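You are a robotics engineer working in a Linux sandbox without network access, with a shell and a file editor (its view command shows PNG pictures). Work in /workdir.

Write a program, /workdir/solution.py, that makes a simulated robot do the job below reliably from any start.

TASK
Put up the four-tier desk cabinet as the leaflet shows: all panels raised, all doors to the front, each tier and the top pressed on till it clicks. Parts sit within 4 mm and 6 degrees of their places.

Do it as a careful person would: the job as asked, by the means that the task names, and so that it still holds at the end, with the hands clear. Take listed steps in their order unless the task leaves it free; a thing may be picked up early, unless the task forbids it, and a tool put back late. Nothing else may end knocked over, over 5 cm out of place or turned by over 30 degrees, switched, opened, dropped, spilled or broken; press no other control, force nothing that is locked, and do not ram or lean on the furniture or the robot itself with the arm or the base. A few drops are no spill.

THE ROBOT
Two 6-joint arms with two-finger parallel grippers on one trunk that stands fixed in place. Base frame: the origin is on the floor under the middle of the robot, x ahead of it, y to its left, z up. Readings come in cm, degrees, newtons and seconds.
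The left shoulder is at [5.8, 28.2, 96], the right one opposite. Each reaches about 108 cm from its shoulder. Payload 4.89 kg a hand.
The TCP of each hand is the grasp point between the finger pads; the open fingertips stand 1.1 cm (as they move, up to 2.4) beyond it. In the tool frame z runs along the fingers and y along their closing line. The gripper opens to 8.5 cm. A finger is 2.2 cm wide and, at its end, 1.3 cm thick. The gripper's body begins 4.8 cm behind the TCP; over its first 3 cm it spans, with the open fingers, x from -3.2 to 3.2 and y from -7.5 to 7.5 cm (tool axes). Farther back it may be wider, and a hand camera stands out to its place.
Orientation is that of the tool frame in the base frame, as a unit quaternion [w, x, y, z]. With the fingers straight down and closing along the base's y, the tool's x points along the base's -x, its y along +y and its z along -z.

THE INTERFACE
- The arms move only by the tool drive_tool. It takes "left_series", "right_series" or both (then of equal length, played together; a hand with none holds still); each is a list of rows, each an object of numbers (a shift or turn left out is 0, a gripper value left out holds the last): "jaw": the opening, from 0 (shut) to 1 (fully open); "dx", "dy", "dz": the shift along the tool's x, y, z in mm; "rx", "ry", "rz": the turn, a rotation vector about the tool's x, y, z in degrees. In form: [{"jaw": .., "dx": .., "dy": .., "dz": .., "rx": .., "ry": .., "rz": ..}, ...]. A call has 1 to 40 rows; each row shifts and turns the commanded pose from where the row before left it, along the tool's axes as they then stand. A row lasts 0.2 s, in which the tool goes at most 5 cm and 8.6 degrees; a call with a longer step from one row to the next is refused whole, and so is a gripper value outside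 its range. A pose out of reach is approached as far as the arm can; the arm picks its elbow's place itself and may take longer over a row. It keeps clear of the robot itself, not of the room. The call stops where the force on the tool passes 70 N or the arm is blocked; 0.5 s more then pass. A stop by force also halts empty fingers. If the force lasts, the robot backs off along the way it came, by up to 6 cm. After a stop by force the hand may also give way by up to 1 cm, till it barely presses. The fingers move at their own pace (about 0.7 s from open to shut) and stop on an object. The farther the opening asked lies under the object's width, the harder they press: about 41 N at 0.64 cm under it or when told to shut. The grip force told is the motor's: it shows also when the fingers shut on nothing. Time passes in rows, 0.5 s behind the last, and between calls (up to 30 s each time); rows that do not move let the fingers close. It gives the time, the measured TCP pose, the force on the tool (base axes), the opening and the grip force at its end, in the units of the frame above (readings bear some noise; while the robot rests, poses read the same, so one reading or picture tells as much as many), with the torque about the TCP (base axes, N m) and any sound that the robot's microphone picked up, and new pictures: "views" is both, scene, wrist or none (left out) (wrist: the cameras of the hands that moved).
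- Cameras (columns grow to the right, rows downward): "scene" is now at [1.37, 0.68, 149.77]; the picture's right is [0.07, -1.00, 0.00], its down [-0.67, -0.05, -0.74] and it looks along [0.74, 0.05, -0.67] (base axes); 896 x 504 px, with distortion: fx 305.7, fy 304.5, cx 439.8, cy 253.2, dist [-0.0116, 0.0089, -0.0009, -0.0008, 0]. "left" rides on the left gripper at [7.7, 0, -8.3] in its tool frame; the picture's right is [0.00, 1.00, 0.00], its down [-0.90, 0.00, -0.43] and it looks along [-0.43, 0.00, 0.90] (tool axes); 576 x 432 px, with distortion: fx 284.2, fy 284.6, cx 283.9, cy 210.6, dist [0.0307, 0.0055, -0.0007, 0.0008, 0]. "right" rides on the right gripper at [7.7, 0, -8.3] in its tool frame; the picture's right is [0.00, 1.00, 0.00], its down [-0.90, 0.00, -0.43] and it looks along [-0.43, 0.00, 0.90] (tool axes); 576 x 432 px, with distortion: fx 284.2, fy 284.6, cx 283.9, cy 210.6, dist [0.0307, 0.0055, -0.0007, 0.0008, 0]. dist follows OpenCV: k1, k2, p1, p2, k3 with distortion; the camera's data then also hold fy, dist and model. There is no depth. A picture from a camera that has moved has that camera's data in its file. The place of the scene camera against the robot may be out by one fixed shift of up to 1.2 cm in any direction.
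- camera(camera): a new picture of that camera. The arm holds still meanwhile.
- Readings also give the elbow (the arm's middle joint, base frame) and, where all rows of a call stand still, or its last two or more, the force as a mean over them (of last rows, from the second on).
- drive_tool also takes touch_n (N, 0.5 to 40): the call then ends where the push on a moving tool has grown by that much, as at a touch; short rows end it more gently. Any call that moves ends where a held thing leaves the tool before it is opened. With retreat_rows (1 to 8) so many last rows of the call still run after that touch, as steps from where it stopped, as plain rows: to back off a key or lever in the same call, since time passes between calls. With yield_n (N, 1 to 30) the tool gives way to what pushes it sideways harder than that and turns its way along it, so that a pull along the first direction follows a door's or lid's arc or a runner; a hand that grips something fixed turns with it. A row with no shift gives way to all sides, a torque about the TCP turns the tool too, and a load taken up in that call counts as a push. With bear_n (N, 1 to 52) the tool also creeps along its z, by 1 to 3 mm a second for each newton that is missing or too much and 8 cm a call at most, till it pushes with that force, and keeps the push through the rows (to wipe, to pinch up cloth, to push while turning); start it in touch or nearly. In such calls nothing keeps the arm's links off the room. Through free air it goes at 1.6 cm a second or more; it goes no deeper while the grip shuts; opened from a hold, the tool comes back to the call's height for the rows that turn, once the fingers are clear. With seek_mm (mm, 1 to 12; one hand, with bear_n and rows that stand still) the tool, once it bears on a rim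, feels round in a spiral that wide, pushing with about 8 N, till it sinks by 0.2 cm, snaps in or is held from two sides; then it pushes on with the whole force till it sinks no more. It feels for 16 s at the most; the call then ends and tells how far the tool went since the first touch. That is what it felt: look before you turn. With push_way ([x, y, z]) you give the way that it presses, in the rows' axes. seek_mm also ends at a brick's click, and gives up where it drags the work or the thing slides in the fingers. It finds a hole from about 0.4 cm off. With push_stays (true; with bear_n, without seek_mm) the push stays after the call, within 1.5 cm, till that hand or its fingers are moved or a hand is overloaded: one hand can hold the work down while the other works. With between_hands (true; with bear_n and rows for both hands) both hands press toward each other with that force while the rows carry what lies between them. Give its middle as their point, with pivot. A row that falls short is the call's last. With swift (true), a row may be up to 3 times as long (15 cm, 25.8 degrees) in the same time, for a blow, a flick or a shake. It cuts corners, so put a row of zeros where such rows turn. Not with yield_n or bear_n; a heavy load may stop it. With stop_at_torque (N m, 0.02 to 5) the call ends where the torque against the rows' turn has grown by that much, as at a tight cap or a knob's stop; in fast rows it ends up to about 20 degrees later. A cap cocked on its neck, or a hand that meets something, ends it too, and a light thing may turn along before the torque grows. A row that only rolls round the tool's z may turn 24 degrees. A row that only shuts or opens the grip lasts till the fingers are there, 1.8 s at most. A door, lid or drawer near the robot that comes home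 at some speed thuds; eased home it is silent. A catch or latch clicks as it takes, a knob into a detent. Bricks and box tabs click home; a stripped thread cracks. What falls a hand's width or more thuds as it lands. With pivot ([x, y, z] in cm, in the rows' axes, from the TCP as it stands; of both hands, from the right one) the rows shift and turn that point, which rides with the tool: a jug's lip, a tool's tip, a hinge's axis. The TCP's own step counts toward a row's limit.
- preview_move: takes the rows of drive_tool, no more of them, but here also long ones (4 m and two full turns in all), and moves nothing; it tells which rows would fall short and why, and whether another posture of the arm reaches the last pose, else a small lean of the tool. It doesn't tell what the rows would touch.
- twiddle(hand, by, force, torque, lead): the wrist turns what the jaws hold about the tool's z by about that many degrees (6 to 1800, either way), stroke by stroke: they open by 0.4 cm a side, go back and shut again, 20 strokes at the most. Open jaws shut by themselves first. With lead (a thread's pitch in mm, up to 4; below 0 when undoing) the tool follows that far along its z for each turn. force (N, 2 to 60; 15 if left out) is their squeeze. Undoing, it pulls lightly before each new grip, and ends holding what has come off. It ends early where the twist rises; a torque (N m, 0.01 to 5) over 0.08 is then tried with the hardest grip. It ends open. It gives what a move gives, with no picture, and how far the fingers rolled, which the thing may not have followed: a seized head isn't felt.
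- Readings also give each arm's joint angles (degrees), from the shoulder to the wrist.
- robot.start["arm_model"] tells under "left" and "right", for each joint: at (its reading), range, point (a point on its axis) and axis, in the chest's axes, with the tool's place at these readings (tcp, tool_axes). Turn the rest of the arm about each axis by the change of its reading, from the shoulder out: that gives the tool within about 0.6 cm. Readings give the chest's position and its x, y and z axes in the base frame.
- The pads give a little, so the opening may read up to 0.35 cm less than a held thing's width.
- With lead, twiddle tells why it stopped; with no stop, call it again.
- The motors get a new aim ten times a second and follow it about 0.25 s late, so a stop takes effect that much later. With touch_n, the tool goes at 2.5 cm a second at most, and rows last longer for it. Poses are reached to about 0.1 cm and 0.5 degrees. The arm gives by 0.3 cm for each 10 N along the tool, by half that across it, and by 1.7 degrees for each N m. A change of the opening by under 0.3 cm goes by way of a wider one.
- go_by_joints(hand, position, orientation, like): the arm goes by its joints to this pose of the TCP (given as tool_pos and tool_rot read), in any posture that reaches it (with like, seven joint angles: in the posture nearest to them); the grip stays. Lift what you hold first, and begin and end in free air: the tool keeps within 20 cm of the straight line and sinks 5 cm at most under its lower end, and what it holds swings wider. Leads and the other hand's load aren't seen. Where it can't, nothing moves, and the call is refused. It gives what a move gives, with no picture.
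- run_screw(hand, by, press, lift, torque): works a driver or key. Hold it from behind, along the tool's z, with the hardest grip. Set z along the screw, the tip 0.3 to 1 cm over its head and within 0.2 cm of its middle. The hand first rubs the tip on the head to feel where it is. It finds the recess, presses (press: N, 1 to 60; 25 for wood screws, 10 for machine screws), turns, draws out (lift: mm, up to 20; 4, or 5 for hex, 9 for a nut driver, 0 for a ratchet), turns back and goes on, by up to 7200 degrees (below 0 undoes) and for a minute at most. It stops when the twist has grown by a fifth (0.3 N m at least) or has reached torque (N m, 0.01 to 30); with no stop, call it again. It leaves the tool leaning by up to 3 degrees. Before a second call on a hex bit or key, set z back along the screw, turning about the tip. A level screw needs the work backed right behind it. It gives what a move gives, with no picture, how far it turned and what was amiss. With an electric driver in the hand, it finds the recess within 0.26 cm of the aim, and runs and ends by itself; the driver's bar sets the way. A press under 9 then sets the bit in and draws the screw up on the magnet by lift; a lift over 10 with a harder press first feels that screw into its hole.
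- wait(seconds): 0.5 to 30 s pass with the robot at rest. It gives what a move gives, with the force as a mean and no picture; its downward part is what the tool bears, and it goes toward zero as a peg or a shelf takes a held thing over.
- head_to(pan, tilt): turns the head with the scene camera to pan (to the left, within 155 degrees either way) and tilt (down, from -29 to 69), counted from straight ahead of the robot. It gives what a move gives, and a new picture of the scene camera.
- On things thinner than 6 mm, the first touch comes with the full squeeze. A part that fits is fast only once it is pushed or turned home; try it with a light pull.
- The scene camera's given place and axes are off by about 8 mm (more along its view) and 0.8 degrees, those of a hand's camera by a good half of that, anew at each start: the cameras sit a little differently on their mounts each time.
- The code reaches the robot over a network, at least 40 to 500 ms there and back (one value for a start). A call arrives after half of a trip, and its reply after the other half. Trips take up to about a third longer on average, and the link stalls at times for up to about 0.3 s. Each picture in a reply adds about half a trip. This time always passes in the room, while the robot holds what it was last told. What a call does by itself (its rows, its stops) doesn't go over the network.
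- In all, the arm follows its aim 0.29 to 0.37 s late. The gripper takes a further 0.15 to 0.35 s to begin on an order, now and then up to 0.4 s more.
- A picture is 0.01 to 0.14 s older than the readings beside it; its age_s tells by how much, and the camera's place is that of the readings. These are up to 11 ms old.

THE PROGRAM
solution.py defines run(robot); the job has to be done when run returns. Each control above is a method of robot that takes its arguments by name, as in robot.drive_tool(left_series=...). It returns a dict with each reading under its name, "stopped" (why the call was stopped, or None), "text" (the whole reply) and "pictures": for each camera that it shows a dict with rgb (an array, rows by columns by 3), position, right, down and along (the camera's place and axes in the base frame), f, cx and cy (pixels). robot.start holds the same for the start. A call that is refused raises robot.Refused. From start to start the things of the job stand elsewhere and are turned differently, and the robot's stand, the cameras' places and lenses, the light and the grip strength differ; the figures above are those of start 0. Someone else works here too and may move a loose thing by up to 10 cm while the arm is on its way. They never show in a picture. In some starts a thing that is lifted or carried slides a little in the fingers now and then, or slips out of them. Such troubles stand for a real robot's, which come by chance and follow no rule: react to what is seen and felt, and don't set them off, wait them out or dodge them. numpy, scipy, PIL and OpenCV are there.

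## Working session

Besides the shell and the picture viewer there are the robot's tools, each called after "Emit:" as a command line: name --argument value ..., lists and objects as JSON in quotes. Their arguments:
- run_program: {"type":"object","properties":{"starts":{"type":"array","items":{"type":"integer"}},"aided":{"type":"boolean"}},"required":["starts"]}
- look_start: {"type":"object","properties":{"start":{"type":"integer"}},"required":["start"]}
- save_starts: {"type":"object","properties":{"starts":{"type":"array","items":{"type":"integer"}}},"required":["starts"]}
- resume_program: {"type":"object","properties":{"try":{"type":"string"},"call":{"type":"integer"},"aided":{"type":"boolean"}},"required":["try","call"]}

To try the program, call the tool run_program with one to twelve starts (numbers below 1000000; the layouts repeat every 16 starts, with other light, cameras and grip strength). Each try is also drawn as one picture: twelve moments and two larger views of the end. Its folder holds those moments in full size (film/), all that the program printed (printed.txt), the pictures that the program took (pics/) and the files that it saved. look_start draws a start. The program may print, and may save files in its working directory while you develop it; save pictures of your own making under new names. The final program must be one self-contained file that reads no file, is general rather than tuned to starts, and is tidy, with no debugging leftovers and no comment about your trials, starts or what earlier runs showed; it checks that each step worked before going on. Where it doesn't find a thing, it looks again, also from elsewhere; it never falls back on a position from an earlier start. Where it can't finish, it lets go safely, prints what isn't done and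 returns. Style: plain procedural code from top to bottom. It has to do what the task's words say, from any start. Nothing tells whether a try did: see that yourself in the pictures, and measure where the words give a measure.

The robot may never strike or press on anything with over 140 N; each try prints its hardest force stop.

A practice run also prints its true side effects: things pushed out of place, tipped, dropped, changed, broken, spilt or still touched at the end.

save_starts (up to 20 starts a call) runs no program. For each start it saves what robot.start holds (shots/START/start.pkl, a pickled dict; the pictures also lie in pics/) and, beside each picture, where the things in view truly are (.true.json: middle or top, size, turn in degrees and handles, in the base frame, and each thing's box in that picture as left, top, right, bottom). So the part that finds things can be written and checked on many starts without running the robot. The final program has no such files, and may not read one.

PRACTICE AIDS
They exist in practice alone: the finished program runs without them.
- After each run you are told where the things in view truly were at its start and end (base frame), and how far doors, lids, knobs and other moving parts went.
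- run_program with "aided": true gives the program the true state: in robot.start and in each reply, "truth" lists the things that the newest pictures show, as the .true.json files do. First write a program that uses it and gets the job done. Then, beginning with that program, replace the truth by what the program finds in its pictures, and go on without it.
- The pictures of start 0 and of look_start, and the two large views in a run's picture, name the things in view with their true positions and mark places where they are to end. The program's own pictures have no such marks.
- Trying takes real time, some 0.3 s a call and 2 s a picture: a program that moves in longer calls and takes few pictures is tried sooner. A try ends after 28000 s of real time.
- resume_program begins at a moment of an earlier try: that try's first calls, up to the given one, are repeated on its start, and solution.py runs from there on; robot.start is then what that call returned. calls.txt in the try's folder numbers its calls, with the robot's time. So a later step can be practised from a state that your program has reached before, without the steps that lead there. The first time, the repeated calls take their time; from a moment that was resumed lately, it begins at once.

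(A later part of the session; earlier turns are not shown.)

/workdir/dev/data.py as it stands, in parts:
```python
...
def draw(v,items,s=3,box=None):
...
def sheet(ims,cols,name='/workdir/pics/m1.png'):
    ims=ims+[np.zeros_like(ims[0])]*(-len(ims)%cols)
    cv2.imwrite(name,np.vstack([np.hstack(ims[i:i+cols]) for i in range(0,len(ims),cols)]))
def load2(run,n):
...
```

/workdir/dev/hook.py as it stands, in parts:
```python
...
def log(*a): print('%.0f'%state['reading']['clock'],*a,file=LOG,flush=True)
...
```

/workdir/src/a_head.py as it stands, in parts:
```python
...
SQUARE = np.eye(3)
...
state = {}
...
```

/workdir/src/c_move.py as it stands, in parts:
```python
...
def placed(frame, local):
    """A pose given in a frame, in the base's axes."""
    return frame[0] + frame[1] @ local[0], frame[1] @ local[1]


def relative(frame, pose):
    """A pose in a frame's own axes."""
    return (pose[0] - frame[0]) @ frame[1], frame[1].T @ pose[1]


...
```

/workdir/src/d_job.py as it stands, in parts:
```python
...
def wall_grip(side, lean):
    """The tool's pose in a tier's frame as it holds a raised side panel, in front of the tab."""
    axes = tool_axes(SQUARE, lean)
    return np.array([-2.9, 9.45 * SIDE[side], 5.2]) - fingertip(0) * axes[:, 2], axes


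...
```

Emit:
run_program --starts '[0,2,7,9,12,4]' --aided true

```text
start 0: the program ran to its end; ended at 771 s after 371 calls; force stops 0; side effects: none; picture: runs/016_start0/film.png
truly, at the start (base frame, cm): white desk tier middle [76.1, 1.2, 75.2], turned -81.0 degrees; blue desk tier middle [71.0, 25.8, 75.2], turned -88.0 degrees; green desk tier middle [73.4, -21.7, 75.2], turned -90.0 degrees; pink desk tier middle [95.2, 27.1, 75.2], turned -82.0 degrees; desk cabinet top middle [91.4, -23.5, 75.3], turned -90.0 degrees; green desk tier door frame middle [69.2, -21.7, 75.2], turned to -0.0 degrees (shut 0.0, open 90.0); green desk tier left door middle [69.7, -17.7, 75.3], turned to -0.0 degrees (shut 0.0, open 95.0); green desk tier right door middle [69.6, -25.8, 75.3], turned to -0.0 degrees (shut 0.0, open 95.0); blue desk tier left door middle [67.2, 29.7, 75.3], turned to -0.0 degrees (shut 0.0, open 95.0); blue desk tier door frame middle [66.9, 25.7, 75.2], turned to -0.0 degrees (shut 0.0, open 90.0); green desk tier left side panel middle [73.4, -15.5, 75.8], turned to -0.0 degrees (shut 0.0, open 90.0); blue desk tier right door middle [67.5, 21.6, 75.3], turned to -0.0 degrees (shut 0.0, open 95.0); blue desk tier left side panel middle [70.8, 32.0, 75.8], turned to -0.0 degrees (shut 0.0, open 90.0); green desk tier right side panel middle [73.3, -28.0, 75.8], turned to -0.0 degrees (shut 0.0, open 90.0); blue desk tier right side panel middle [71.3, 19.6, 75.8], turned to -0.0 degrees (shut 0.0, open 90.0); blue desk tier back panel middle [74.9, 25.9, 75.2], turned to -0.0 degrees (shut 0.0, open 90.0)
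truly, at the end (base frame, cm): white desk tier middle [73.2, 1.1, 75.2], turned -90.0 degrees; blue desk tier middle [73.2, 1.1, 82.8], turned -90.0 degrees; green desk tier middle [73.2, 1.1, 90.4], turned -90.0 degrees; pink desk tier middle [73.2, 1.1, 98.0], turned -90.0 degrees; desk cabinet top middle [73.2, 1.1, 105.7], turned -90.0 degrees; pink desk tier left side panel middle [73.3, 10.5, 101.7], turned to 90.0 degrees (shut 0.0, open 90.0); pink desk tier left door middle [66.0, 5.1, 101.5], turned to 0.0 degrees (shut 0.0, open 95.0); pink desk tier right side panel middle [73.2, -8.4, 101.7], turned to 90.0 degrees (shut 0.0, open 90.0); green desk tier left side panel middle [73.3, 10.5, 94.1], turned to 90.0 degrees (shut 0.0, open 90.0)
truly, parts that move: green desk tier door frame turns from 0 (shut) to 90 (open) degrees: -0 at the start, -0 to 90 on the way, 90 at the end; green desk tier left door turns from 0 (shut) to 95 (open) degrees: -0 at the start, -0 to -0 on the way, 0 at the end; green desk tier right door turns from 0 (shut) to 95 (open) degrees: -0 at the start, -0 to -0 on the way, 0 at the end; blue desk tier left door turns from 0 (shut) to 95 (open) degrees: -0 at the start, -0 to -0 on the way, 0 at the end; blue desk tier door frame turns from 0 (shut) to 90 (open) degrees: -0 at the start, -0 to 90 on the way, 90 at the end; green desk tier left side panel turns from 0 (shut) to 90 (open) degrees: -0 at the start, -0 to 90 on the way, 90 at the end; blue desk tier right door turns from 0 (shut) to 95 (open) degrees: -0 at the start, -0 to -0 on the way, 0 at the end; blue desk tier left side panel turns from 0 (shut) to 90 (open) degrees: -0 at the start, -0 to 90 on the way, 90 at the end
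The cabinet is up.

start 2: the program ran to its end; ended at 830 s after 398 calls; force stops 0; side effects: none; picture: runs/016_start2/film.png
truly, at the start (base frame, cm): white desk tier middle [80.6, 3.8, 75.2], turned -94.0 degrees; blue desk tier middle [77.0, 28.5, 75.2], turned -98.0 degrees; green desk tier middle [77.8, -18.5, 75.2], turned -90.0 degrees; pink desk tier middle [100.5, 23.6, 75.2], turned -97.0 degrees; desk cabinet top middle [98.4, -21.1, 75.3], turned -7.0 degrees; blue desk tier door frame middle [72.9, 29.1, 75.2], turned to -0.0 degrees (shut 0.0, open 90.0); blue desk tier right door middle [72.7, 25.0, 75.3], turned to -0.0 degrees (shut 0.0, open 95.0); blue desk tier left door middle [73.9, 33.0, 75.3], turned to -0.0 degrees (shut 0.0, open 95.0); blue desk tier right side panel middle [76.1, 22.3, 75.8], turned to -0.0 degrees (shut 0.0, open 90.0); blue desk tier left side panel middle [77.9, 34.7, 75.8], turned to -0.0 degrees (shut 0.0, open 90.0); blue desk tier back panel middle [80.8, 27.9, 75.2], turned to -0.0 degrees (shut 0.0, open 90.0); green desk tier door frame middle [73.7, -18.5, 75.2], turned to -0.0 degrees (shut 0.0, open 90.0); green desk tier left door middle [74.1, -14.5, 75.3], turned to -0.0 degrees (shut 0.0, open 95.0); green desk tier right door middle [74.1, -22.5, 75.3], turned to -0.0 degrees (shut 0.0, open 95.0); green desk tier left side panel middle [77.8, -12.3, 75.8], turned to -0.0 degrees (shut 0.0, open 90.0); green desk tier right side panel middle [77.8, -24.7, 75.8], turned to -0.0 degrees (shut 0.0, open 90.0)
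truly, at the end (base frame, cm): white desk tier middle [78.8, 4.0, 75.2], turned -90.0 degrees; blue desk tier middle [78.8, 4.0, 82.8], turned -90.0 degrees; green desk tier middle [78.8, 4.0, 90.4], turned -90.0 degrees; pink desk tier middle [78.8, 4.0, 98.0], turned -90.0 degrees; desk cabinet top middle [78.8, 4.0, 105.7], turned 90.0 degrees; pink desk tier left side panel middle [78.8, 13.4, 101.7], turned to 90.0 degrees (shut 0.0, open 90.0); pink desk tier left door middle [71.5, 8.1, 101.5], turned to 0.0 degrees (shut 0.0, open 95.0); green desk tier left side panel middle [78.8, 13.4, 94.1], turned to 90.0 degrees (shut 0.0, open 90.0)
truly, parts that move: blue desk tier door frame turns from 0 (shut) to 90 (open) degrees: -0 at the start, -0 to 90 on the way, 90 at the end; blue desk tier right door turns from 0 (shut) to 95 (open) degrees: -0 at the start, -0 to -0 on the way, 0 at the end; blue desk tier left door turns from 0 (shut) to 95 (open) degrees: -0 at the start, -0 to -0 on the way, 0 at the end; blue desk tier right side panel turns from 0 (shut) to 90 (open) degrees: -0 at the start, -0 to 90 on the way, 90 at the end; blue desk tier left side panel turns from 0 (shut) to 90 (open) degrees: -0 at the start, -0 to 90 on the way, 90 at the end; blue desk tier back panel turns from 0 (shut) to 90 (open) degrees: -0 at the start, -0 to 90 on the way, 90 at the end; green desk tier door frame turns from 0 (shut) to 90 (open) degrees: -0 at the start, -0 to 90 on the way, 90 at the end; green desk tier left door turns from 0 (shut) to 95 (open) degrees: -0 at the start, -0 to -0 on the way, 0 at the end
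The cabinet is up.

start 7: the program ran to its end; ended at 977 s after 413 calls; force stops 0; side effects: none; picture: runs/016_start7/film.png
truly, at the start (base frame, cm): white desk tier middle [77.6, -10.2, 75.2], turned -85.0 degrees; blue desk tier middle [73.4, 13.4, 75.2], turned -86.0 degrees; green desk tier middle [71.7, -34.0, 75.2], turned -88.0 degrees; pink desk tier middle [93.5, 14.1, 75.2], turned -95.0 degrees; desk cabinet top middle [92.3, -32.6, 75.3], turned -3.0 degrees; green desk tier right door middle [68.1, -38.1, 75.3], turned to -0.0 degrees (shut 0.0, open 95.0); green desk tier right side panel middle [71.9, -40.2, 75.8], turned to -0.0 degrees (shut 0.0, open 90.0); green desk tier door frame middle [67.6, -34.1, 75.2], turned to -0.0 degrees (shut 0.0, open 90.0); green desk tier left door middle [67.8, -30.1, 75.3], turned to -0.0 degrees (shut 0.0, open 95.0); green desk tier back panel middle [75.5, -33.8, 75.2], turned to -0.0 degrees (shut 0.0, open 90.0); green desk tier left side panel middle [71.5, -27.7, 75.8], turned to -0.0 degrees (shut 0.0, open 90.0); blue desk tier left door middle [69.4, 17.1, 75.3], turned to -0.0 degrees (shut 0.0, open 95.0); blue desk tier door frame middle [69.3, 13.1, 75.2], turned to -0.0 degrees (shut 0.0, open 90.0); blue desk tier right door middle [70.0, 9.1, 75.3], turned to -0.0 degrees (shut 0.0, open 95.0); blue desk tier left side panel middle [72.9, 19.6, 75.8], turned to -0.0 degrees (shut 0.0, open 90.0); blue desk tier right side panel middle [73.9, 7.2, 75.8], turned to -0.0 degrees (shut 0.0, open 90.0)
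truly, at the end (base frame, cm): white desk tier middle [75.2, -10.6, 75.2], turned -90.0 degrees; blue desk tier middle [75.2, -10.6, 82.8], turned -90.0 degrees; green desk tier middle [75.2, -10.6, 90.4], turned -90.0 degrees; pink desk tier middle [75.2, -10.6, 98.0], turned -90.0 degrees; pink desk tier right side panel middle [75.3, -20.0, 101.7], turned to 90.0 degrees (shut 0.0, open 90.0); pink desk tier right door middle [68.0, -14.6, 101.5], turned to -0.0 degrees (shut 0.0, open 95.0); green desk tier right side panel middle [75.2, -20.0, 94.1], turned to 90.0 degrees (shut 0.0, open 90.0); green desk tier right door middle [68.0, -14.6, 93.9], turned to 0.0 degrees (shut 0.0, open 95.0); pink desk tier door frame middle [68.0, -10.6, 101.1], turned to 90.0 degrees (shut 0.0, open 90.0); blue desk tier right side panel middle [75.3, -20.0, 86.5], turned to 90.0 degrees (shut 0.0, open 90.0); green desk tier door frame middle [68.0, -10.5, 93.5], turned to 90.0 degrees (shut 0.0, open 90.0); blue desk tier right door middle [68.0, -14.6, 86.3], turned to 0.0 degrees (shut 0.0, open 95.0); pink desk tier left door middle [68.0, -6.5, 101.5], turned to -0.0 degrees (shut 0.0, open 95.0)
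truly, parts that move: green desk tier right door turns from 0 (shut) to 95 (open) degrees: -0 at the start, -0 to -0 on the way, 0 at the end; green desk tier right side panel turns from 0 (shut) to 90 (open) degrees: -0 at the start, -0 to 90 on the way, 90 at the end; green desk tier door frame turns from 0 (shut) to 90 (open) degrees: -0 at the start, -0 to 90 on the way, 90 at the end; green desk tier left door turns from 0 (shut) to 95 (open) degrees: -0 at the start, -0 to -0 on the way, -0 at the end; green desk tier back panel turns from 0 (shut) to 90 (open) degrees: -0 at the start, -0 to 90 on the way, 90 at the end; green desk tier left side panel turns from 0 (shut) to 90 (open) degrees: -0 at the start, -0 to 90 on the way, 90 at the end; blue desk tier left door turns from 0 (shut) to 95 (open) degrees: -0 at the start, -0 to -0 on the way, 0 at the end; blue desk tier door frame turns from 0 (shut) to 90 (open) degrees: -0 at the start, -0 to 90 on the way, 90 at the end
The cabinet is up.

start 9: the program ran to its end; ended at 895 s after 399 calls; force stops 0; side effects: none; picture: runs/016_start9/film.png
truly, at the start (base frame, cm): white desk tier middle [78.3, 0.4, 75.2], turned -71.0 degrees; blue desk tier middle [72.8, 24.3, 75.2], turned -89.0 degrees; green desk tier middle [73.8, -23.4, 75.2], turned -90.0 degrees; pink desk tier middle [92.5, 25.6, 75.2], turned -100.0 degrees; desk cabinet top middle [91.2, -26.5, 75.3], turned -91.0 degrees; green desk tier right door middle [70.0, -27.4, 75.3], turned to -0.0 degrees (shut 0.0, open 95.0); green desk tier door frame middle [69.7, -23.4, 75.2], turned to -0.0 degrees (shut 0.0, open 90.0); green desk tier right side panel middle [73.7, -29.7, 75.8], turned to -0.0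 degrees (shut 0.0, open 90.0); green desk tier left door middle [70.1, -19.4, 75.3], turned to -0.0 degrees (shut 0.0, open 95.0); green desk tier left side panel middle [73.8, -17.2, 75.8], turned to -0.0 degrees (shut 0.0, open 90.0); green desk tier back panel middle [77.6, -23.5, 75.2], turned to -0.0 degrees (shut 0.0, open 90.0); blue desk tier right door middle [69.1, 20.2, 75.3], turned to -0.0 degrees (shut 0.0, open 95.0); blue desk tier door frame middle [68.7, 24.3, 75.2], turned to -0.0 degrees (shut 0.0, open 90.0); blue desk tier left door middle [69.0, 28.3, 75.3], turned to -0.0 degrees (shut 0.0, open 95.0); blue desk tier right side panel middle [72.9, 18.1, 75.8], turned to -0.0 degrees (shut 0.0, open 90.0); blue desk tier left side panel middle [72.7, 30.6, 75.8], turned to -0.0 degrees (shut 0.0, open 90.0)
truly, at the end (base frame, cm): white desk tier middle [76.1, 0.1, 75.2], turned -89.0 degrees; blue desk tier middle [76.1, 0.1, 82.8], turned -89.0 degrees; green desk tier middle [76.1, 0.1, 90.4], turned -89.0 degrees; pink desk tier middle [76.1, 0.1, 98.0], turned -89.0 degrees; pink desk tier left side panel middle [76.0, 9.6, 101.7], turned to 90.0 degrees (shut 0.0, open 90.0); pink desk tier right side panel middle [76.3, -9.3, 101.7], turned to 90.0 degrees (shut 0.0, open 90.0)
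truly, parts that move: green desk tier right door turns from 0 (shut) to 95 (open) degrees: -0 at the start, -0 to -0 on the way, 0 at the end; green desk tier door frame turns from 0 (shut) to 90 (open) degrees: -0 at the start, -0 to 90 on the way, 90 at the end; green desk tier right side panel turns from 0 (shut) to 90 (open) degrees: -0 at the start, -0 to 90 on the way, 90 at the end; green desk tier left door turns from 0 (shut) to 95 (open) degrees: -0 at the start, -0 to -0 on the way, 0 at the end; green desk tier left side panel turns from 0 (shut) to 90 (open) degrees: -0 at the start, -0 to 90 on the way, 90 at the end; green desk tier back panel turns from 0 (shut) to 90 (open) degrees: -0 at the start, -0 to 90 on the way, 90 at the end; blue desk tier right door turns from 0 (shut) to 95 (open) degrees: -0 at the start, -0 to -0 on the way, 0 at the end; blue desk tier door frame turns from 0 (shut) to 90 (open) degrees: -0 at the start, -0 to 90 on the way, 90 at the end
The cabinet is up.

start 12: the program ran to its end; ended at 761 s after 396 calls; force stops 0; side effects: none; picture: runs/016_start12/film.png
truly, at the start (base frame, cm): white desk tier middle [76.0, -10.5, 75.2], turned -91.0 degrees; blue desk tier middle [73.5, 12.8, 75.2], turned -86.0 degrees; green desk tier middle [72.6, -33.5, 75.2], turned -93.0 degrees; pink desk tier middle [93.4, 19.1, 75.2], turned -76.0 degrees; desk cabinet top middle [92.8, -36.2, 75.3], turned -104.0 degrees; green desk tier left side panel middle [72.9, -27.3, 75.8], turned to -0.0 degrees (shut 0.0, open 90.0); green desk tier door frame middle [68.4, -33.3, 75.2], turned to -0.0 degrees (shut 0.0, open 90.0); green desk tier left door middle [69.1, -29.3, 75.3], turned to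 -0.0 degrees (shut 0.0, open 95.0); green desk tier right door middle [68.7, -37.4, 75.3], turned to -0.0 degrees (shut 0.0, open 95.0); green desk tier right side panel middle [72.2, -39.8, 75.8], turned to -0.0 degrees (shut 0.0, open 90.0); green desk tier back panel middle [76.4, -33.7, 75.2], turned to -0.0 degrees (shut 0.0, open 90.0); white desk tier right side panel middle [75.8, -16.7, 75.8], turned to -0.0 degrees (shut 0.0, open 90.0); white desk tier right door middle [72.2, -14.4, 75.3], turned to -0.0 degrees (shut 0.0, open 95.0); white desk tier door frame middle [71.8, -10.4, 75.2], turned to -0.0 degrees (shut 0.0, open 90.0); blue desk tier left door middle [69.6, 16.5, 75.3], turned to -0.0 degrees (shut 0.0, open 95.0); white desk tier back panel middle [79.8, -10.5, 75.2], turned to -0.0 degrees (shut 0.0, open 90.0)
truly, at the end (base frame, cm): white desk tier middle [73.3, -10.1, 75.2], turned -90.0 degrees; blue desk tier middle [73.3, -10.1, 82.8], turned -90.0 degrees; green desk tier middle [73.3, -10.1, 90.4], turned -90.0 degrees; pink desk tier middle [73.3, -10.1, 98.0], turned -90.0 degrees; desk cabinet top middle [73.3, -10.1, 105.7], turned -90.0 degrees; pink desk tier right side panel middle [73.3, -19.6, 101.7], turned to 90.0 degrees (shut 0.0, open 90.0); pink desk tier right door middle [66.0, -14.2, 101.5], turned to 0.0 degrees (shut 0.0, open 95.0); green desk tier right side panel middle [73.3, -19.6, 94.1], turned to 90.0 degrees (shut 0.0, open 90.0); green desk tier right door middle [66.0, -14.2, 93.9], turned to 0.0 degrees (shut 0.0, open 95.0); pink desk tier door frame middle [66.0, -10.2, 101.1], turned to 90.0 degrees (shut 0.0, open 90.0); blue desk tier right side panel middle [73.3, -19.6, 86.5], turned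 to 90.0 degrees (shut 0.0, open 90.0); green desk tier door frame middle [66.0, -10.1, 93.5], turned to 90.0 degrees (shut 0.0, open 90.0); blue desk tier right door middle [66.0, -14.2, 86.3], turned to 0.0 degrees (shut 0.0, open 95.0); pink desk tier left door middle [66.0, -6.1, 101.5], turned to 0.0 degrees (shut 0.0, open 95.0)
truly, parts that move: green desk tier left side panel turns from 0 (shut) to 90 (open) degrees: -0 at the start, -0 to 90 on the way, 90 at the end; green desk tier door frame turns from 0 (shut) to 90 (open) degrees: -0 at the start, -0 to 90 on the way, 90 at the end; green desk tier left door turns from 0 (shut) to 95 (open) degrees: -0 at the start, -0 to -0 on the way, 0 at the end; green desk tier right door turns from 0 (shut) to 95 (open) degrees: -0 at the start, -0 to -0 on the way, 0 at the end; green desk tier right side panel turns from 0 (shut) to 90 (open) degrees: -0 at the start, -0 to 90 on the way, 90 at the end; green desk tier back panel turns from 0 (shut) to 90 (open) degrees: -0 at the start, -0 to 90 on the way, 90 at the end; white desk tier right side panel turns from 0 (shut) to 90 (open) degrees: -0 at the start, -0 to 90 on the way, 90 at the end; white desk tier right door turns from 0 (shut) to 95 (open) degrees: -0 at the start, -0 to -0 on the way, 0 at the end
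The cabinet is up.

start 4: the program ran to its end; ended at 901 s after 376 calls; force stops 0; side effects: none; picture: runs/016_start4/film.png
truly, at the start (base frame, cm): white desk tier middle [74.4, -5.9, 75.2], turned -88.0 degrees; blue desk tier middle [71.0, 18.3, 75.2], turned -89.0 degrees; green desk tier middle [72.5, -29.9, 75.2], turned -88.0 degrees; pink desk tier middle [94.6, 13.5, 75.2], turned -85.0 degrees; desk cabinet top middle [95.9, -30.9, 75.3], turned -100.0 degrees; green desk tier right door middle [68.9, -34.1, 75.3], turned to -0.0 degrees (shut 0.0, open 95.0); green desk tier right side panel middle [72.7, -36.2, 75.8], turned to -0.0 degrees (shut 0.0, open 90.0); green desk tier door frame middle [68.4, -30.1, 75.2], turned to -0.0 degrees (shut 0.0, open 90.0); green desk tier left door middle [68.7, -26.0, 75.3], turned to -0.0 degrees (shut 0.0, open 95.0); green desk tier back panel middle [76.3, -29.8, 75.2], turned to -0.0 degrees (shut 0.0, open 90.0); green desk tier left side panel middle [72.3, -23.7, 75.8], turned to -0.0 degrees (shut 0.0, open 90.0); blue desk tier door frame middle [66.9, 18.2, 75.2], turned to -0.0 degrees (shut 0.0, open 90.0); blue desk tier left door middle [67.2, 22.3, 75.3], turned to -0.0 degrees (shut 0.0, open 95.0); blue desk tier right door middle [67.3, 14.2, 75.3], turned to -0.0 degrees (shut 0.0, open 95.0); blue desk tier left side panel middle [70.9, 24.5, 75.8], turned to -0.0 degrees (shut 0.0, open 90.0); blue desk tier right side panel middle [71.1, 12.0, 75.8], turned to -0.0 degrees (shut 0.0, open 90.0)
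truly, at the end (base frame, cm): white desk tier middle [73.4, -5.9, 75.2], turned -90.0 degrees; blue desk tier middle [73.4, -5.9, 82.8], turned -90.0 degrees; green desk tier middle [73.4, -5.9, 90.4], turned -90.0 degrees; pink desk tier middle [73.4, -5.9, 98.0], turned -90.0 degrees; desk cabinet top middle [73.4, -5.9, 105.7], turned -90.0 degrees; pink desk tier right side panel middle [73.4, -15.3, 101.7], turned to 90.0 degrees (shut 0.0, open 90.0); pink desk tier right door middle [66.1, -9.9, 101.5], turned to 0.0 degrees (shut 0.0, open 95.0); green desk tier right side panel middle [73.4, -15.3, 94.1], turned to 90.0 degrees (shut 0.0, open 90.0); green desk tier right door middle [66.1, -9.9, 93.9], turned to 0.0 degrees (shut 0.0, open 95.0); pink desk tier door frame middle [66.2, -5.9, 101.1], turned to 90.0 degrees (shut 0.0, open 90.0); blue desk tier right side panel middle [73.4, -15.3, 86.5], turned to 90.0 degrees (shut 0.0, open 90.0)
truly, parts that move: green desk tier right door turns from 0 (shut) to 95 (open) degrees: -0 at the start, -0 to -0 on the way, 0 at the end; green desk tier right side panel turns from 0 (shut) to 90 (open) degrees: -0 at the start, -0 to 90 on the way, 90 at the end; green desk tier door frame turns from 0 (shut) to 90 (open) degrees: -0 at the start, -0 to 90 on the way, 90 at the end; green desk tier left door turns from 0 (shut) to 95 (open) degrees: -0 at the start, -0 to -0 on the way, 0 at the end; green desk tier back panel turns from 0 (shut) to 90 (open) degrees: -0 at the start, -0 to 90 on the way, 90 at the end; green desk tier left side panel turns from 0 (shut) to 90 (open) degrees: -0 at the start, -0 to 90 on the way, 90 at the end; blue desk tier door frame turns from 0 (shut) to 90 (open)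 degrees: -0 at the start, -0 to 90 on the way, 90 at the end; blue desk tier left door turns from 0 (shut) to 95 (open) degrees: -0 at the start, -0 to -0 on the way, 0 at the end
The cabinet is up.
```

```bash
cd /workdir; cat > dev/summ.py <<'E'
import sys,re,glob,collections,numpy as np
for run in sorted(glob.glob('/workdir/runs/%s_start*'%sys.argv[1])):
    L=open(run+'/log.txt').read().split('\n')
    c=collections.Counter(l.split()[1] for l in L if len(l.split())>1)
    sh=[];er=[]
    for l in L:
        m=re.match(r'\d+ SEE #(\d+) (\w+) \[.*?\] ([\d.]+) (\S*) ?(?:err \[(.*?)\] (\[.*\]))?',l)
        if m:
            sh.append(float(m[3]))
            if m[5]:
                e=np.array(m[5].split(),float); e[3]=(e[3]+90)%180-90; er.append(np.abs(e)); ang=eval(m[6])
                bad=m[2]!='top' and any(a>=0 and s!=('U' if a>85 else 'f' if a<5 else '?') for s,a in zip(m[4],ang))
                if bad or max(abs(e[:2]))>.2 or abs(e[3])>.8 or float(m[3])<.62 or max(ang[4:])>2: print('   ',l[:140])
            elif float(m[3])<.62: print('   ',l[:140])
        elif 'False' in l and '->' in l or re.search(r'set_down|note_fall|heard: (?!snap)|held thing|blocked|passe|Not fin|out of reach',l): print('   ',l[:220])
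        elif 'HELD' in l:
            m=re.search(r'HELD #\d+ \w+ ([\d.]+) \[(.*?)\] \[(.*?)\]',l)
            if float(m[1])<.55 or np.abs(np.array(m[2].split(),float)).max()>.22 or np.abs(np.array(m[3].split(),float)).max()>1.2: print('   ',l[:200])
    F=[np.linalg.norm(eval(m[1])) for l in L for m in [re.search(r'F (\[.*?\])',l)] if m]
    print(run.split('/')[-1],{k:c[k] for k in 'survey SEE raise_panel slide take put_on seat press_floor'.split()},'min share %.2f'%min(sh),'max err',np.max(er,0).round(2) if er else '','Fmax %.0f'%max(F),[l[:12] for l in L if ' END' in l])
E
python dev/summ.py 016
```

```text
    732  -> take False
016_start0 {'survey': 1, 'SEE': 38, 'raise_panel': 16, 'slide': 5, 'take': 26, 'put_on': 4, 'seat': 4, 'press_floor': 2} min share 0.74 max err [0.1  0.09 0.   0.36] Fmax 3 ['771 END 4 74']
    343 HELD #178 blue 0.63 [-0.2  -0.02  0.23] [-0.02  2.01 -0.07] expected [71.16 16.07 84.68 -0.2 ] true [71.0, 16.1, 85.9] -90.0 0
    646 HELD #333 pink 0.72 [-0.2  -0.02  0.05] [-0.31  1.93 -0.09] expected [70.67 24.5  74.29  0.92] true [70.6, 24.5, 75.2] -89.0 0
    673  -> seat False
    673 set_down left pink [ -3.52   9.45   7.52 180.  ] [ 73.43 -10.35  96.81   0.13] [73.28 17.68 74.01  0.  ]
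    684  -> put_on False
016_start12 {'survey': 1, 'SEE': 38, 'raise_panel': 16, 'slide': 5, 'take': 26, 'put_on': 5, 'seat': 5, 'press_floor': 2} min share 0.76 max err [0.16 0.06 0.01 0.24] Fmax 3 ['761 END 4 74']
    708 HELD #336 pink 0.64 [-0.37 -0.06  0.48] [-0.08  3.22 -0.18] expected [78.43 31.58 99.83 -0.33] true [78.4, 31.7, 101.1] -90.0 0
    732  -> seat False
    732 set_down left pink [  -3.57    9.49    6.86 -179.85] [78.34  3.81 96.79 -0.32] [78.47 31.67 73.99  0.  ]
    743  -> put_on False
016_start2 {'survey': 1, 'SEE': 38, 'raise_panel': 16, 'slide': 5, 'take': 26, 'put_on': 5, 'seat': 5, 'press_floor': 3} min share 0.72 max err [0.1  0.11 0.01 0.34] Fmax 7 ['830 END 4 73']
    170 SEE #69 white [ 70.28 -22.04  73.98   0.74] 0.82 U?ff err [-0.02 -0.04 -0.02  0.14] [90, 90, 0, 0, 0, 0]
    657 SEE #276 pink [94.86 13.52 73.98  4.6 ] 0.72 ffff err [ 0.26  0.02 -0.02 -0.26] [0, 0, 0, 0, 0, 0]
016_start4 {'survey': 1, 'SEE': 36, 'raise_panel': 17, 'slide': 5, 'take': 25, 'put_on': 4, 'seat': 4, 'press_floor': 3} min share 0.70 max err [0.26 0.07 0.02 0.31] Fmax 9 ['901 END 4 73']
    419 HELD #177 blue 0.26 [ 0.22 -0.21 -0.69] [-0.86 -0.1  -0.37] expected [73.05 20.09 84.63  0.04] true [72.4, 20.8, 82.3] -88.0 6
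    419 set_down left blue [ -3.52   9.45   7.52 180.  ] [ 75.14 -10.61  81.58   0.05] [73.03 19.75 73.98  0.  ]
    428  -> put_on False
    820 HELD #349 pink 0.78 [-0.17  0.11  0.23] [ 0.   -0.19  0.01] expected [70.89 24.95 73.75  0.24] true [70.7, 25.0, 75.2] -90.0 0
    870    #371 r 34  [ 75.18 -38.93 110.95] F [-0.3, -0.3, -0.7] op 0.01 heard: thud
    878 note_fall right top [ 0.    0.    3.55 90.  ] [ 75.11 -10.61 104.38   0.04]
    881  -> put_on False
    899    #382 r 17  [ 74.78 -38.74 110.56] F [-0.1, -0.9, -0.1] op 0.0 heard: thud stopped in row 17 (right hand): the held thing left the tool; the commanded pose is now the measured one
    905 note_fall right top [ 0.    0.    3.55 90.  ] [ 75.08 -10.63 104.38   0.01]
    908  -> put_on False
    926    #393 r 17  [ 74.93 -38.66 111.06] F [-0.1, -1.1, -0.1] op 0.01 heard: thud
    931 note_fall right top [ 0.    0.    3.55 90.  ] [ 75.08 -10.64 104.38   0.02]
    934  -> put_on False
016_start7 {'survey': 1, 'SEE': 44, 'raise_panel': 16, 'slide': 5, 'take': 29, 'put_on': 8, 'seat': 4, 'press_floor': 3} min share 0.70 max err [0.09 0.09 0.02 0.3 ] Fmax 7 ['977 END 4 73']
    387 HELD #168 blue 0.56 [-0.41 -0.06  0.33] [-0.49  3.08 -0.21] expected [70.97 43.39 74.26  0.57] true [71.0, 43.4, 75.2] -89.0 0
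    391 HELD #170 blue 0.52 [-0.37 -0.03  0.32] [ 0.23  2.87 -0.13] expected [71.25 31.71 85.03 -0.09] true [71.7, 31.8, 85.6] -90.0 1
    417  -> seat False
    417 set_down left blue [  -3.54    9.49    6.99 -179.76] [76.25  0.32 81.61 -0.07] [71.46 31.82 74.01  0.  ]
    428  -> put_on False
    452 HELD #205 blue 0.54 [-0.    0.   -0.04] [ 0.46 -0.26 -0.34] expected [76.28  0.65 84.25  0.55] true [76.3, 0.7, 85.3] -90.0 1
016_start9 {'survey': 1, 'SEE': 38, 'raise_panel': 16, 'slide': 5, 'take': 26, 'put_on': 5, 'seat': 5, 'press_floor': 3} min share 0.73 max err [0.15 0.05 0.01 0.29] Fmax 8 ['895 END 4 74']
```

```bash
cd /workdir; awk '$1>=405 && $1<=430' runs/016_start7/log.txt | cut -c1-190; echo ...; awk '$1>=848' runs/016_start7/log.txt | cut -c1-190 | grep -v -E '^[0-9]+ (take| ->)'; grep HELD runs/016_start9/log.txt | cut -c1-170
```

```text
407 SEE #171 blue [70.15 24.7  73.98  0.36] 0.86 UUUU err [ 0.08  0.06 -0.02  0.06] [90, 90, 90, 90, 0, 0]
407 take left [  66.57   34.12   81.5  -179.64] 0.42 2.4 6
407    #172 l 4  [66.73 34.42 87.54] F [0.1, 0.7, -0.4] op 2.42
410    #173 l 13 {'touch_n': 6} [66.75 33.82 81.37] F [-0.1, -0.1, 0.3] op 2.42
414    #174 l 1  [66.75 33.83 81.38] F [0.0, -0.5, -0.3] op 0.38
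415  -> take True
415 put_on left blue [ -3.52   9.45   7.52 180.  ] [ 75.14 -10.61  81.58   0.05]
415 HELD #175 blue 0.76 [-0.19  0.13  0.12] [ 0.19  0.06 -0.01] expected [70.37 24.39 73.9   0.55] true [70.1, 24.5, 75.2] -89.0 0
415    #176 l 10  [69.74 29.37 92.1 ] F [-0.4, 0.4, -1.8] op 0.44
419 HELD #177 blue 0.26 [ 0.22 -0.21 -0.69] [-0.86 -0.1  -0.37] expected [73.05 20.09 84.63  0.04] true [72.4, 20.8, 82.3] -88.0 6
419 set_down left blue [ -3.52   9.45   7.52 180.  ] [ 75.14 -10.61  81.58   0.05] [73.03 19.75 73.98  0.  ]
419    #178 l 8  [69.29 29.03 85.06] F [1.1, -0.3, -1.6] op 0.44
422    #179 l 16 {'touch_n': 4} [69.46 29.07 84.06] F [0.1, 0.5, 0.0] op 0.39 stopped in row 6 (left hand): the force on the tool changed by as much as was asked; the commanded pose now lies
425    #180 l 1  [69.46 29.07 84.06] F [-0.1, -0.1, -0.5] op 2.4
426    #181 l 2  [69.44 29.06 91.12] F [0.3, -0.8, -0.5] op 2.4
428  -> put_on False
428 unfold left blue
428    #182 l 4  [70.57 19.53 90.65] F [-0.4, -0.2, -0.9] op 8.5
430 SEE #183 blue [72.33 19.79 73.98  1.94] 0.89 UUUU err [ 0.03  0.09 -0.02  0.12] [90, 90, 90, 90, 0, 0]
430    #184 l 8  [ 72.78 -10.48  90.49] F [0.3, 0.2, -0.4] op 8.5
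...
849 stack_top pink
849    #362 l 14  [ 51.85  46.32 110.49] F [-0.1, 0.0, -0.5] op 0.0
853    #363 r 11  [ 72.64 -10.82 113.26] F [-0.4, -0.7, 0.4] op 8.52
856 SEE #364 pink [ 75.11 -10.61  96.78   0.04] 0.79 UUUU err [ 0.01 -0.01 -0.02  0.04] [90, 90, 90, 90, 0, 0]
856    #365 r 17  [ 89.95 -32.3   90.77] F [0.1, -0.7, 0.5] op 8.52
862 SEE #366 top [ 92.37 -32.59  73.98 -93.07] 0.97  err [   0.07    0.01   -0.02 -180.07] [-1, -1, -1, -1, -1, -1]
862    #367 r 4  [ 92.42 -32.68  81.72] F [0.1, 0.2, -0.2] op 3.66
865    #368 r 9 {'touch_n': 6} [ 92.49 -32.49  77.45] F [-0.1, -0.6, 0.1] op 3.66
868    #369 r 1  [ 92.5  -32.49  77.48] F [0.0, -0.4, 0.1] op 1.41
870 put_on right top [ 0.    0.    3.55 90.  ] [ 75.11 -10.61 104.38   0.04]
870 HELD #370 top 0.65 [-0.   -0.02  0.02] [ 0.17 -0.52 -0.08] expected [ 92.51 -32.52  73.93  87.02] true [92.4, -32.5, 75.4] -3.0 0
870    #371 r 34  [ 75.18 -38.93 110.95] F [-0.3, -0.3, -0.7] op 0.01 heard: thud
878 note_fall right top [ 0.    0.    3.55 90.  ] [ 75.11 -10.61 104.38   0.04]
878    #372 r 1  [ 75.17 -38.89 110.98] F [0.6, 0.3, 0.2] op 2.02
880    #373 r 2  [ 75.02 -39.02 117.92] F [-0.6, -0.3, 0.3] op 2.02
881    #374 r 13  [ 72.55 -10.51 113.6 ] F [-0.5, -0.1, -0.4] op 8.51
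885 SEE #375 pink [ 75.08 -10.63  96.78   0.01] 0.79 UUUU err [-0.02 -0.03 -0.02  0.01] [90, 90, 90, 90, 0, 0]
885    #376 r 15  [ 72.73 -38.9   90.5 ] F [-0.7, -0.5, 0.6] op 8.51
890 SEE #377 top [ 75.27 -38.75  73.98  -0.17] 0.97  err [-0.03 -0.05 -0.02 -0.17] [-1, -1, -1, -1, -1, -1]
890    #378 r 13  [ 75.22 -38.68  81.72] F [0.6, -0.9, 0.1] op 3.64
895    #379 r 9 {'touch_n': 6} [ 75.43 -38.77  77.46] F [0.0, -0.2, 0.8] op 3.64
898    #380 r 1  [ 75.43 -38.79  77.48] F [0.1, 0.3, 0.1] op 1.36
899 put_on right top [ 0.    0.    3.55 90.  ] [ 75.08 -10.63 104.38   0.01]
899 HELD #381 top 0.63 [-0.03 -0.14 -0.01] [ 0.11 -0.31 -0.31] expected [ 75.42 -38.79  73.93   0.16] true [75.4, -38.7, 75.4] -90.0 0
899    #382 r 17  [ 74.78 -38.74 110.56] F [-0.1, -0.9, -0.1] op 0.0 heard: thud stopped in row 17 (right hand): the held thing left the tool; the commanded pose is now the measured one
905 note_fall right top [ 0.    0.    3.55 90.  ] [ 75.08 -10.63 104.38   0.01]
905    #383 r 1  [ 74.78 -38.74 110.56] F [-0.2, 0.3, -0.1] op 1.99
906    #384 r 2  [ 74.65 -38.63 117.62] F [-0.6, 0.7, -0.3] op 1.99
908    #385 r 13  [ 72.63 -10.7  113.47] F [-0.2, -0.8, 0.0] op 8.48
912 SEE #386 pink [ 75.08 -10.64  96.78   0.02] 0.80 UUUU err [-0.02 -0.04 -0.02  0.02] [90, 90, 90, 90, 0, 0]
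912    #387 r 15  [ 72.38 -38.97  90.6 ] F [-0.3, 0.7, 0.3] op 8.48
917 SEE #388 top [ 75.03 -38.6   73.98  -0.27] 0.99  err [ 0.03  0.   -0.02 -0.27] [-1, -1, -1, -1, -1, -1]
917    #389 r 13  [ 75.26 -38.4   81.59] F [0.5, -0.2, 0.2] op 3.64
921    #390 r 9 {'touch_n': 6} [ 74.91 -38.44  77.39] F [-0.2, 0.2, -0.5] op 3.64
924    #391 r 1  [ 74.91 -38.45  77.4 ] F [0.4, 0.0, 1.2] op 1.43
926 put_on right top [ 0.    0.    3.55 90.  ] [ 75.08 -10.64 104.38   0.02]
926 HELD #392 top 0.67 [0.   0.03 0.08] [ 0.1  -0.15 -0.02] expected [ 74.91 -38.45  73.85  -0.32] true [74.9, -38.6, 75.4] -90.0 0
926    #393 r 17  [ 74.93 -38.66 111.06] F [-0.1, -1.1, -0.1] op 0.01 heard: thud
931 note_fall right top [ 0.    0.    3.55 90.  ] [ 75.08 -10.64 104.38   0.02]
931    #394 r 1  [ 74.92 -38.66 111.06] F [-0.2, -0.3, 0.8] op 2.01
933    #395 r 2  [ 74.82 -38.57 118.05] F [0.1, -0.3, 0.0] op 2.01
934    #396 r 13  [ 72.67 -10.78 113.45] F [-0.1, -0.4, 1.0] op 8.49
938 SEE #397 pink [ 75.1  -10.63  96.78   0.01] 0.78 UUUU err [ 0.   -0.03 -0.02  0.01] [90, 90, 90, 90, 0, 0]
938    #398 r 15  [ 72.7  -38.71  90.65] F [-0.3, -0.4, -0.2] op 8.49
943 SEE #399 top [ 74.74 -38.75  73.98   1.26] 0.95  err [ 0.04 -0.05 -0.02  0.26] [-1, -1, -1, -1, -1, -1]
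943    #400 r 13  [ 74.57 -38.79  81.57] F [0.0, -0.2, 0.3] op 3.57
948    #401 r 9 {'touch_n': 6} [ 74.72 -38.64  77.52] F [0.1, -0.5, 1.3] op 3.57
951    #402 r 1  [ 74.72 -38.64  77.52] F [0.2, -1.0, 0.1] op 1.4
952 put_on right top [ 0.    0.    3.55 90.  ] [ 75.1  -10.63 104.38   0.01]
952 HELD #403 top 0.69 [ 0.01  0.11 -0.04] [-0.09 -0.32 -0.08] expected [ 74.71 -38.63  73.97   1.3 ] true [74.7, -38.7, 75.4] -89.0 0
952    #404 r 17  [ 74.82 -38.98 110.98] F [-0.8, -0.4, -1.6] op 1.4
957 HELD #405 top 0.69 [-0.05  0.03 -0.02] [-0.13  0.16 -0.04] expected [ 74.84 -38.86 107.39   0.25] true [74.8, -39.1, 108.8] -90.0 0
957    #406 r 12  [ 75.13 -10.64 110.91] F [-0.2, 0.2, -0.8] op 1.4
962 HELD #407 top 0.59 [-0.06  0.06  0.04] [0.02 0.1  0.13] expected [ 75.14 -10.53 107.32  -0.4 ] true [75.1, -10.8, 108.8] -90.0 0
962 seat right [ 0.    0.    3.55 90.  ] [ 75.1  -10.63 104.38   0.01]
962    #408 r 2  [ 75.26 -10.71 109.12] F [-0.1, -0.7, -1.8] op 1.4
964    #409 r 14 {'touch_n': 4} [ 75.26 -10.34 108.04] F [-1.7, 0.1, -0.4] op 1.4 stopped in row 10 (right hand): the force on the tool changed by as much as was asked; the commanded pose no
967    #410 r 8 {'bear_n': 8} [ 75.23 -10.48 107.92] F [-3.8, -0.3, 6.3] op 1.4 heard: snap
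969    #411 r 1  [ 75.25 -10.49 107.89] F [-0.2, 0.2, 0.0] op 3.39
972    #412 r 2  [ 75.28 -10.45 113.66] F [-0.1, 0.2, 0.5] op 3.39
973    #413 r 12  [ 51.49 -45.86 109.88] F [-0.2, -0.5, -0.2] op 3.39
977 END 4 73.97999999999999 61.226419955829144 (np.float64(-63.24766978761596), np.float64(45.516179338482075)) {'left': array([-0.04, -0.15,  0.49,  0.13, -0.39, -0.01]), 'right': array([-0
387 HELD #168 blue 0.56 [-0.41 -0.06  0.33] [-0.49  3.08 -0.21] expected [70.97 43.39 74.26  0.57] true [71.0, 43.4, 75.2] -89.0 0
391 HELD #170 blue 0.52 [-0.37 -0.03  0.32] [ 0.23  2.87 -0.13] expected [71.25 31.71 85.03 -0.09] true [71.7, 31.8, 85.6] -90.0 1
395 HELD #172 blue 0.57 [ 0.15  0.02 -0.08] [-0.06 -0.55  0.14] expected [75.47  0.43 84.54 -0.99] true [76.3, 0.6, 84.8] -90.0 3
444 HELD #201 blue 0.68 [-0.18  0.05  0.05] [ 0.05 -0.26  0.21] expected [71.96 31.88 73.91 -0.34] true [71.8, 31.9, 75.2] -90.0 0
448 HELD #203 blue 0.68 [ 0.    0.01 -0.06] [ 0.25  0.07 -0.29] expected [71.18 31.7  84.96  0.4 ] true [71.2, 31.8, 86.1] -90.0 0
452 HELD #205 blue 0.54 [-0.    0.   -0.04] [ 0.46 -0.26 -0.34] expected [76.28  0.65 84.25  0.55] true [76.3, 0.7, 85.3] -90.0 1
630 HELD #285 green 0.80 [ 0.09 -0.05  0.11] [-0.12 -0.05 -0.09] expected [ 70.7  -34.97  73.85  -0.78] true [70.7, -35.0, 75.2] -91.0 0
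634 HELD #287 green 0.83 [-0.05 -0.04 -0.01] [-0.27  0.05 -0.15] expected [ 70.49 -27.78  92.41  -0.08] true [70.4, -27.8, 93.6] -90.0 0
638 HELD #289 green 0.83 [-0.03  0.    0.04] [-0.33  0.12 -0.07] expected [76.69  0.37 92.4   0.72] true [76.6, 0.4, 93.6] -89.0 0
826 HELD #369 pink 0.76 [-0.09  0.03 -0.05] [ 0.05 -0.07  0.  ] expected [70.55 35.29 74.    0.7 ] true [70.5, 35.3, 75.2] -89.0 0
831 HELD #371 pink 0.70 [ 0.06  0.05 -0.06] [ 0.34 -0.09  0.02] expected [75.75 28.45 99.48 -0.11] true [75.8, 28.5, 100.7] -90.0 0
835 HELD #373 pink 0.62 [ 0.06  0.05 -0.05] [0.27 0.06 0.04] expected [ 76.03   0.04 100.02   1.14] true [76.1, 0.1, 101.2] -89.0 0
874 HELD #390 top 0.94 [ 0.04 -0.1  -0.06] [ 0.46 -0.03 -0.12] expected [ 91.23 -26.43  74.03  -0.73] true [91.2, -26.5, 75.3] -91.0 0
880 HELD #392 top 0.98 [-0.02 -0.01 -0.01] [-0.04  0.23 -0.03] expected [ 76.06 -28.11 107.34  -0.29] true [76.0, -28.1, 108.7] -90.0 1
884 HELD #394 top 0.88 [ 0.02 -0.02  0.02] [-0.06  0.06 -0.01] expected [ 76.02   0.15 107.24   0.7 ] true [76.0, 0.1, 108.6] -89.0 0
```

View /workdir/runs/016_start7/film.png

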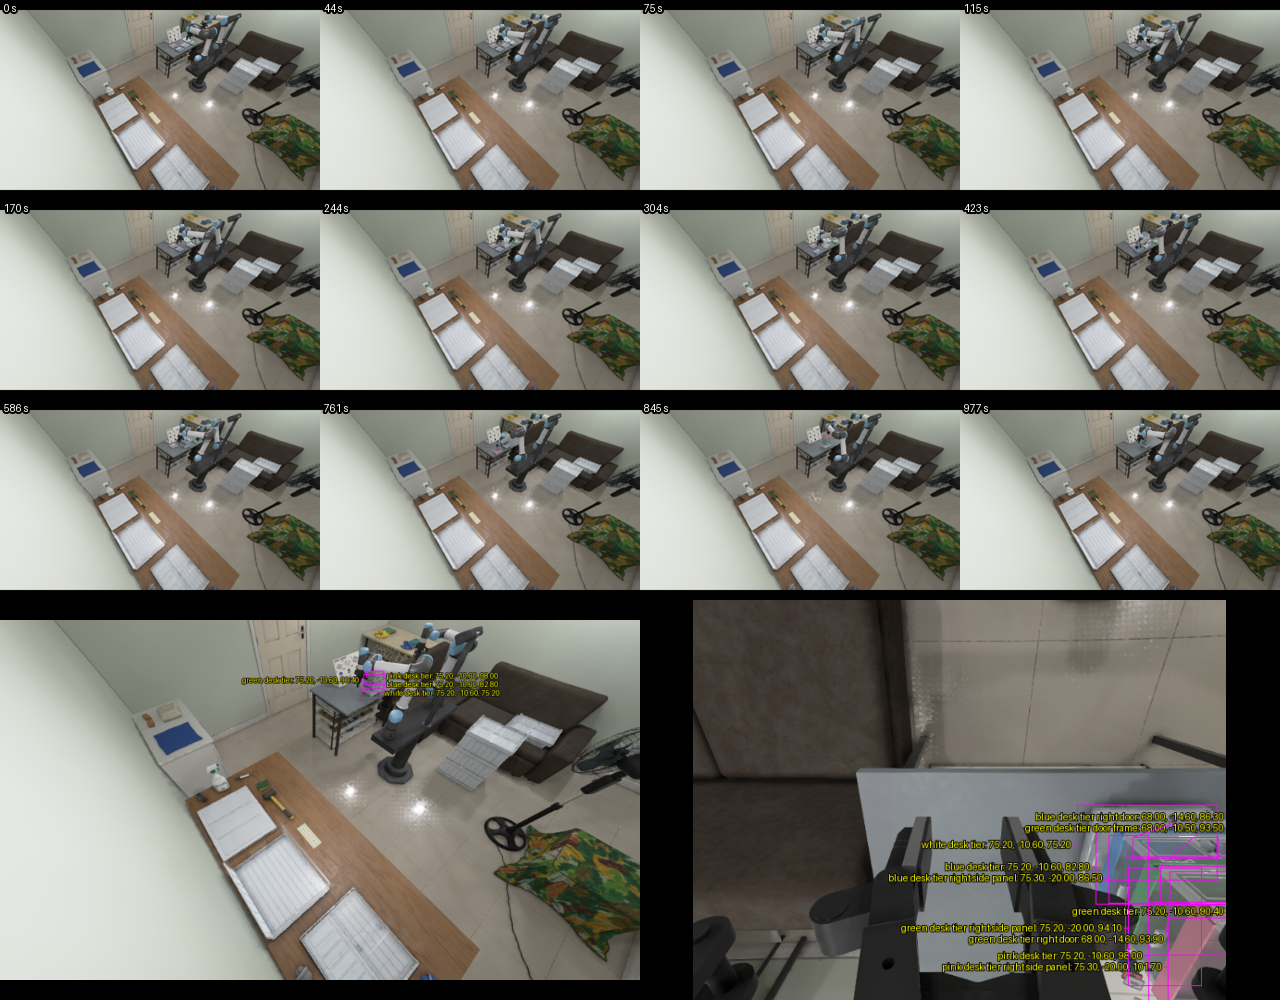

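```bash
cd /workdir; cat > dev/t15.py <<'E'
exec(open('/workdir/dev/data.py').read()); exec(open('/workdir/src/c_move.py').read()); exec(open('/workdir/src/d_job.py').read())
ims=[]
for run,k,n in (('016_start12',333,'pink'),('016_start2',336,'pink'),('016_start9',168,'blue'),('016_start9',170,'blue'),('016_start9',172,'blue'),('016_start7',177,'blue')):
    v=load2(run,k); h=v['hand']
    fr=placed(v['tool'],relative(wall_grip(h,15),(np.zeros(3),SQUARE)))
    ims.append(draw(v,[(n,fr,state['raised'][n])],1.1))
sheet(ims,3)
E
python dev/t15.py
```

```text
(no output)
```

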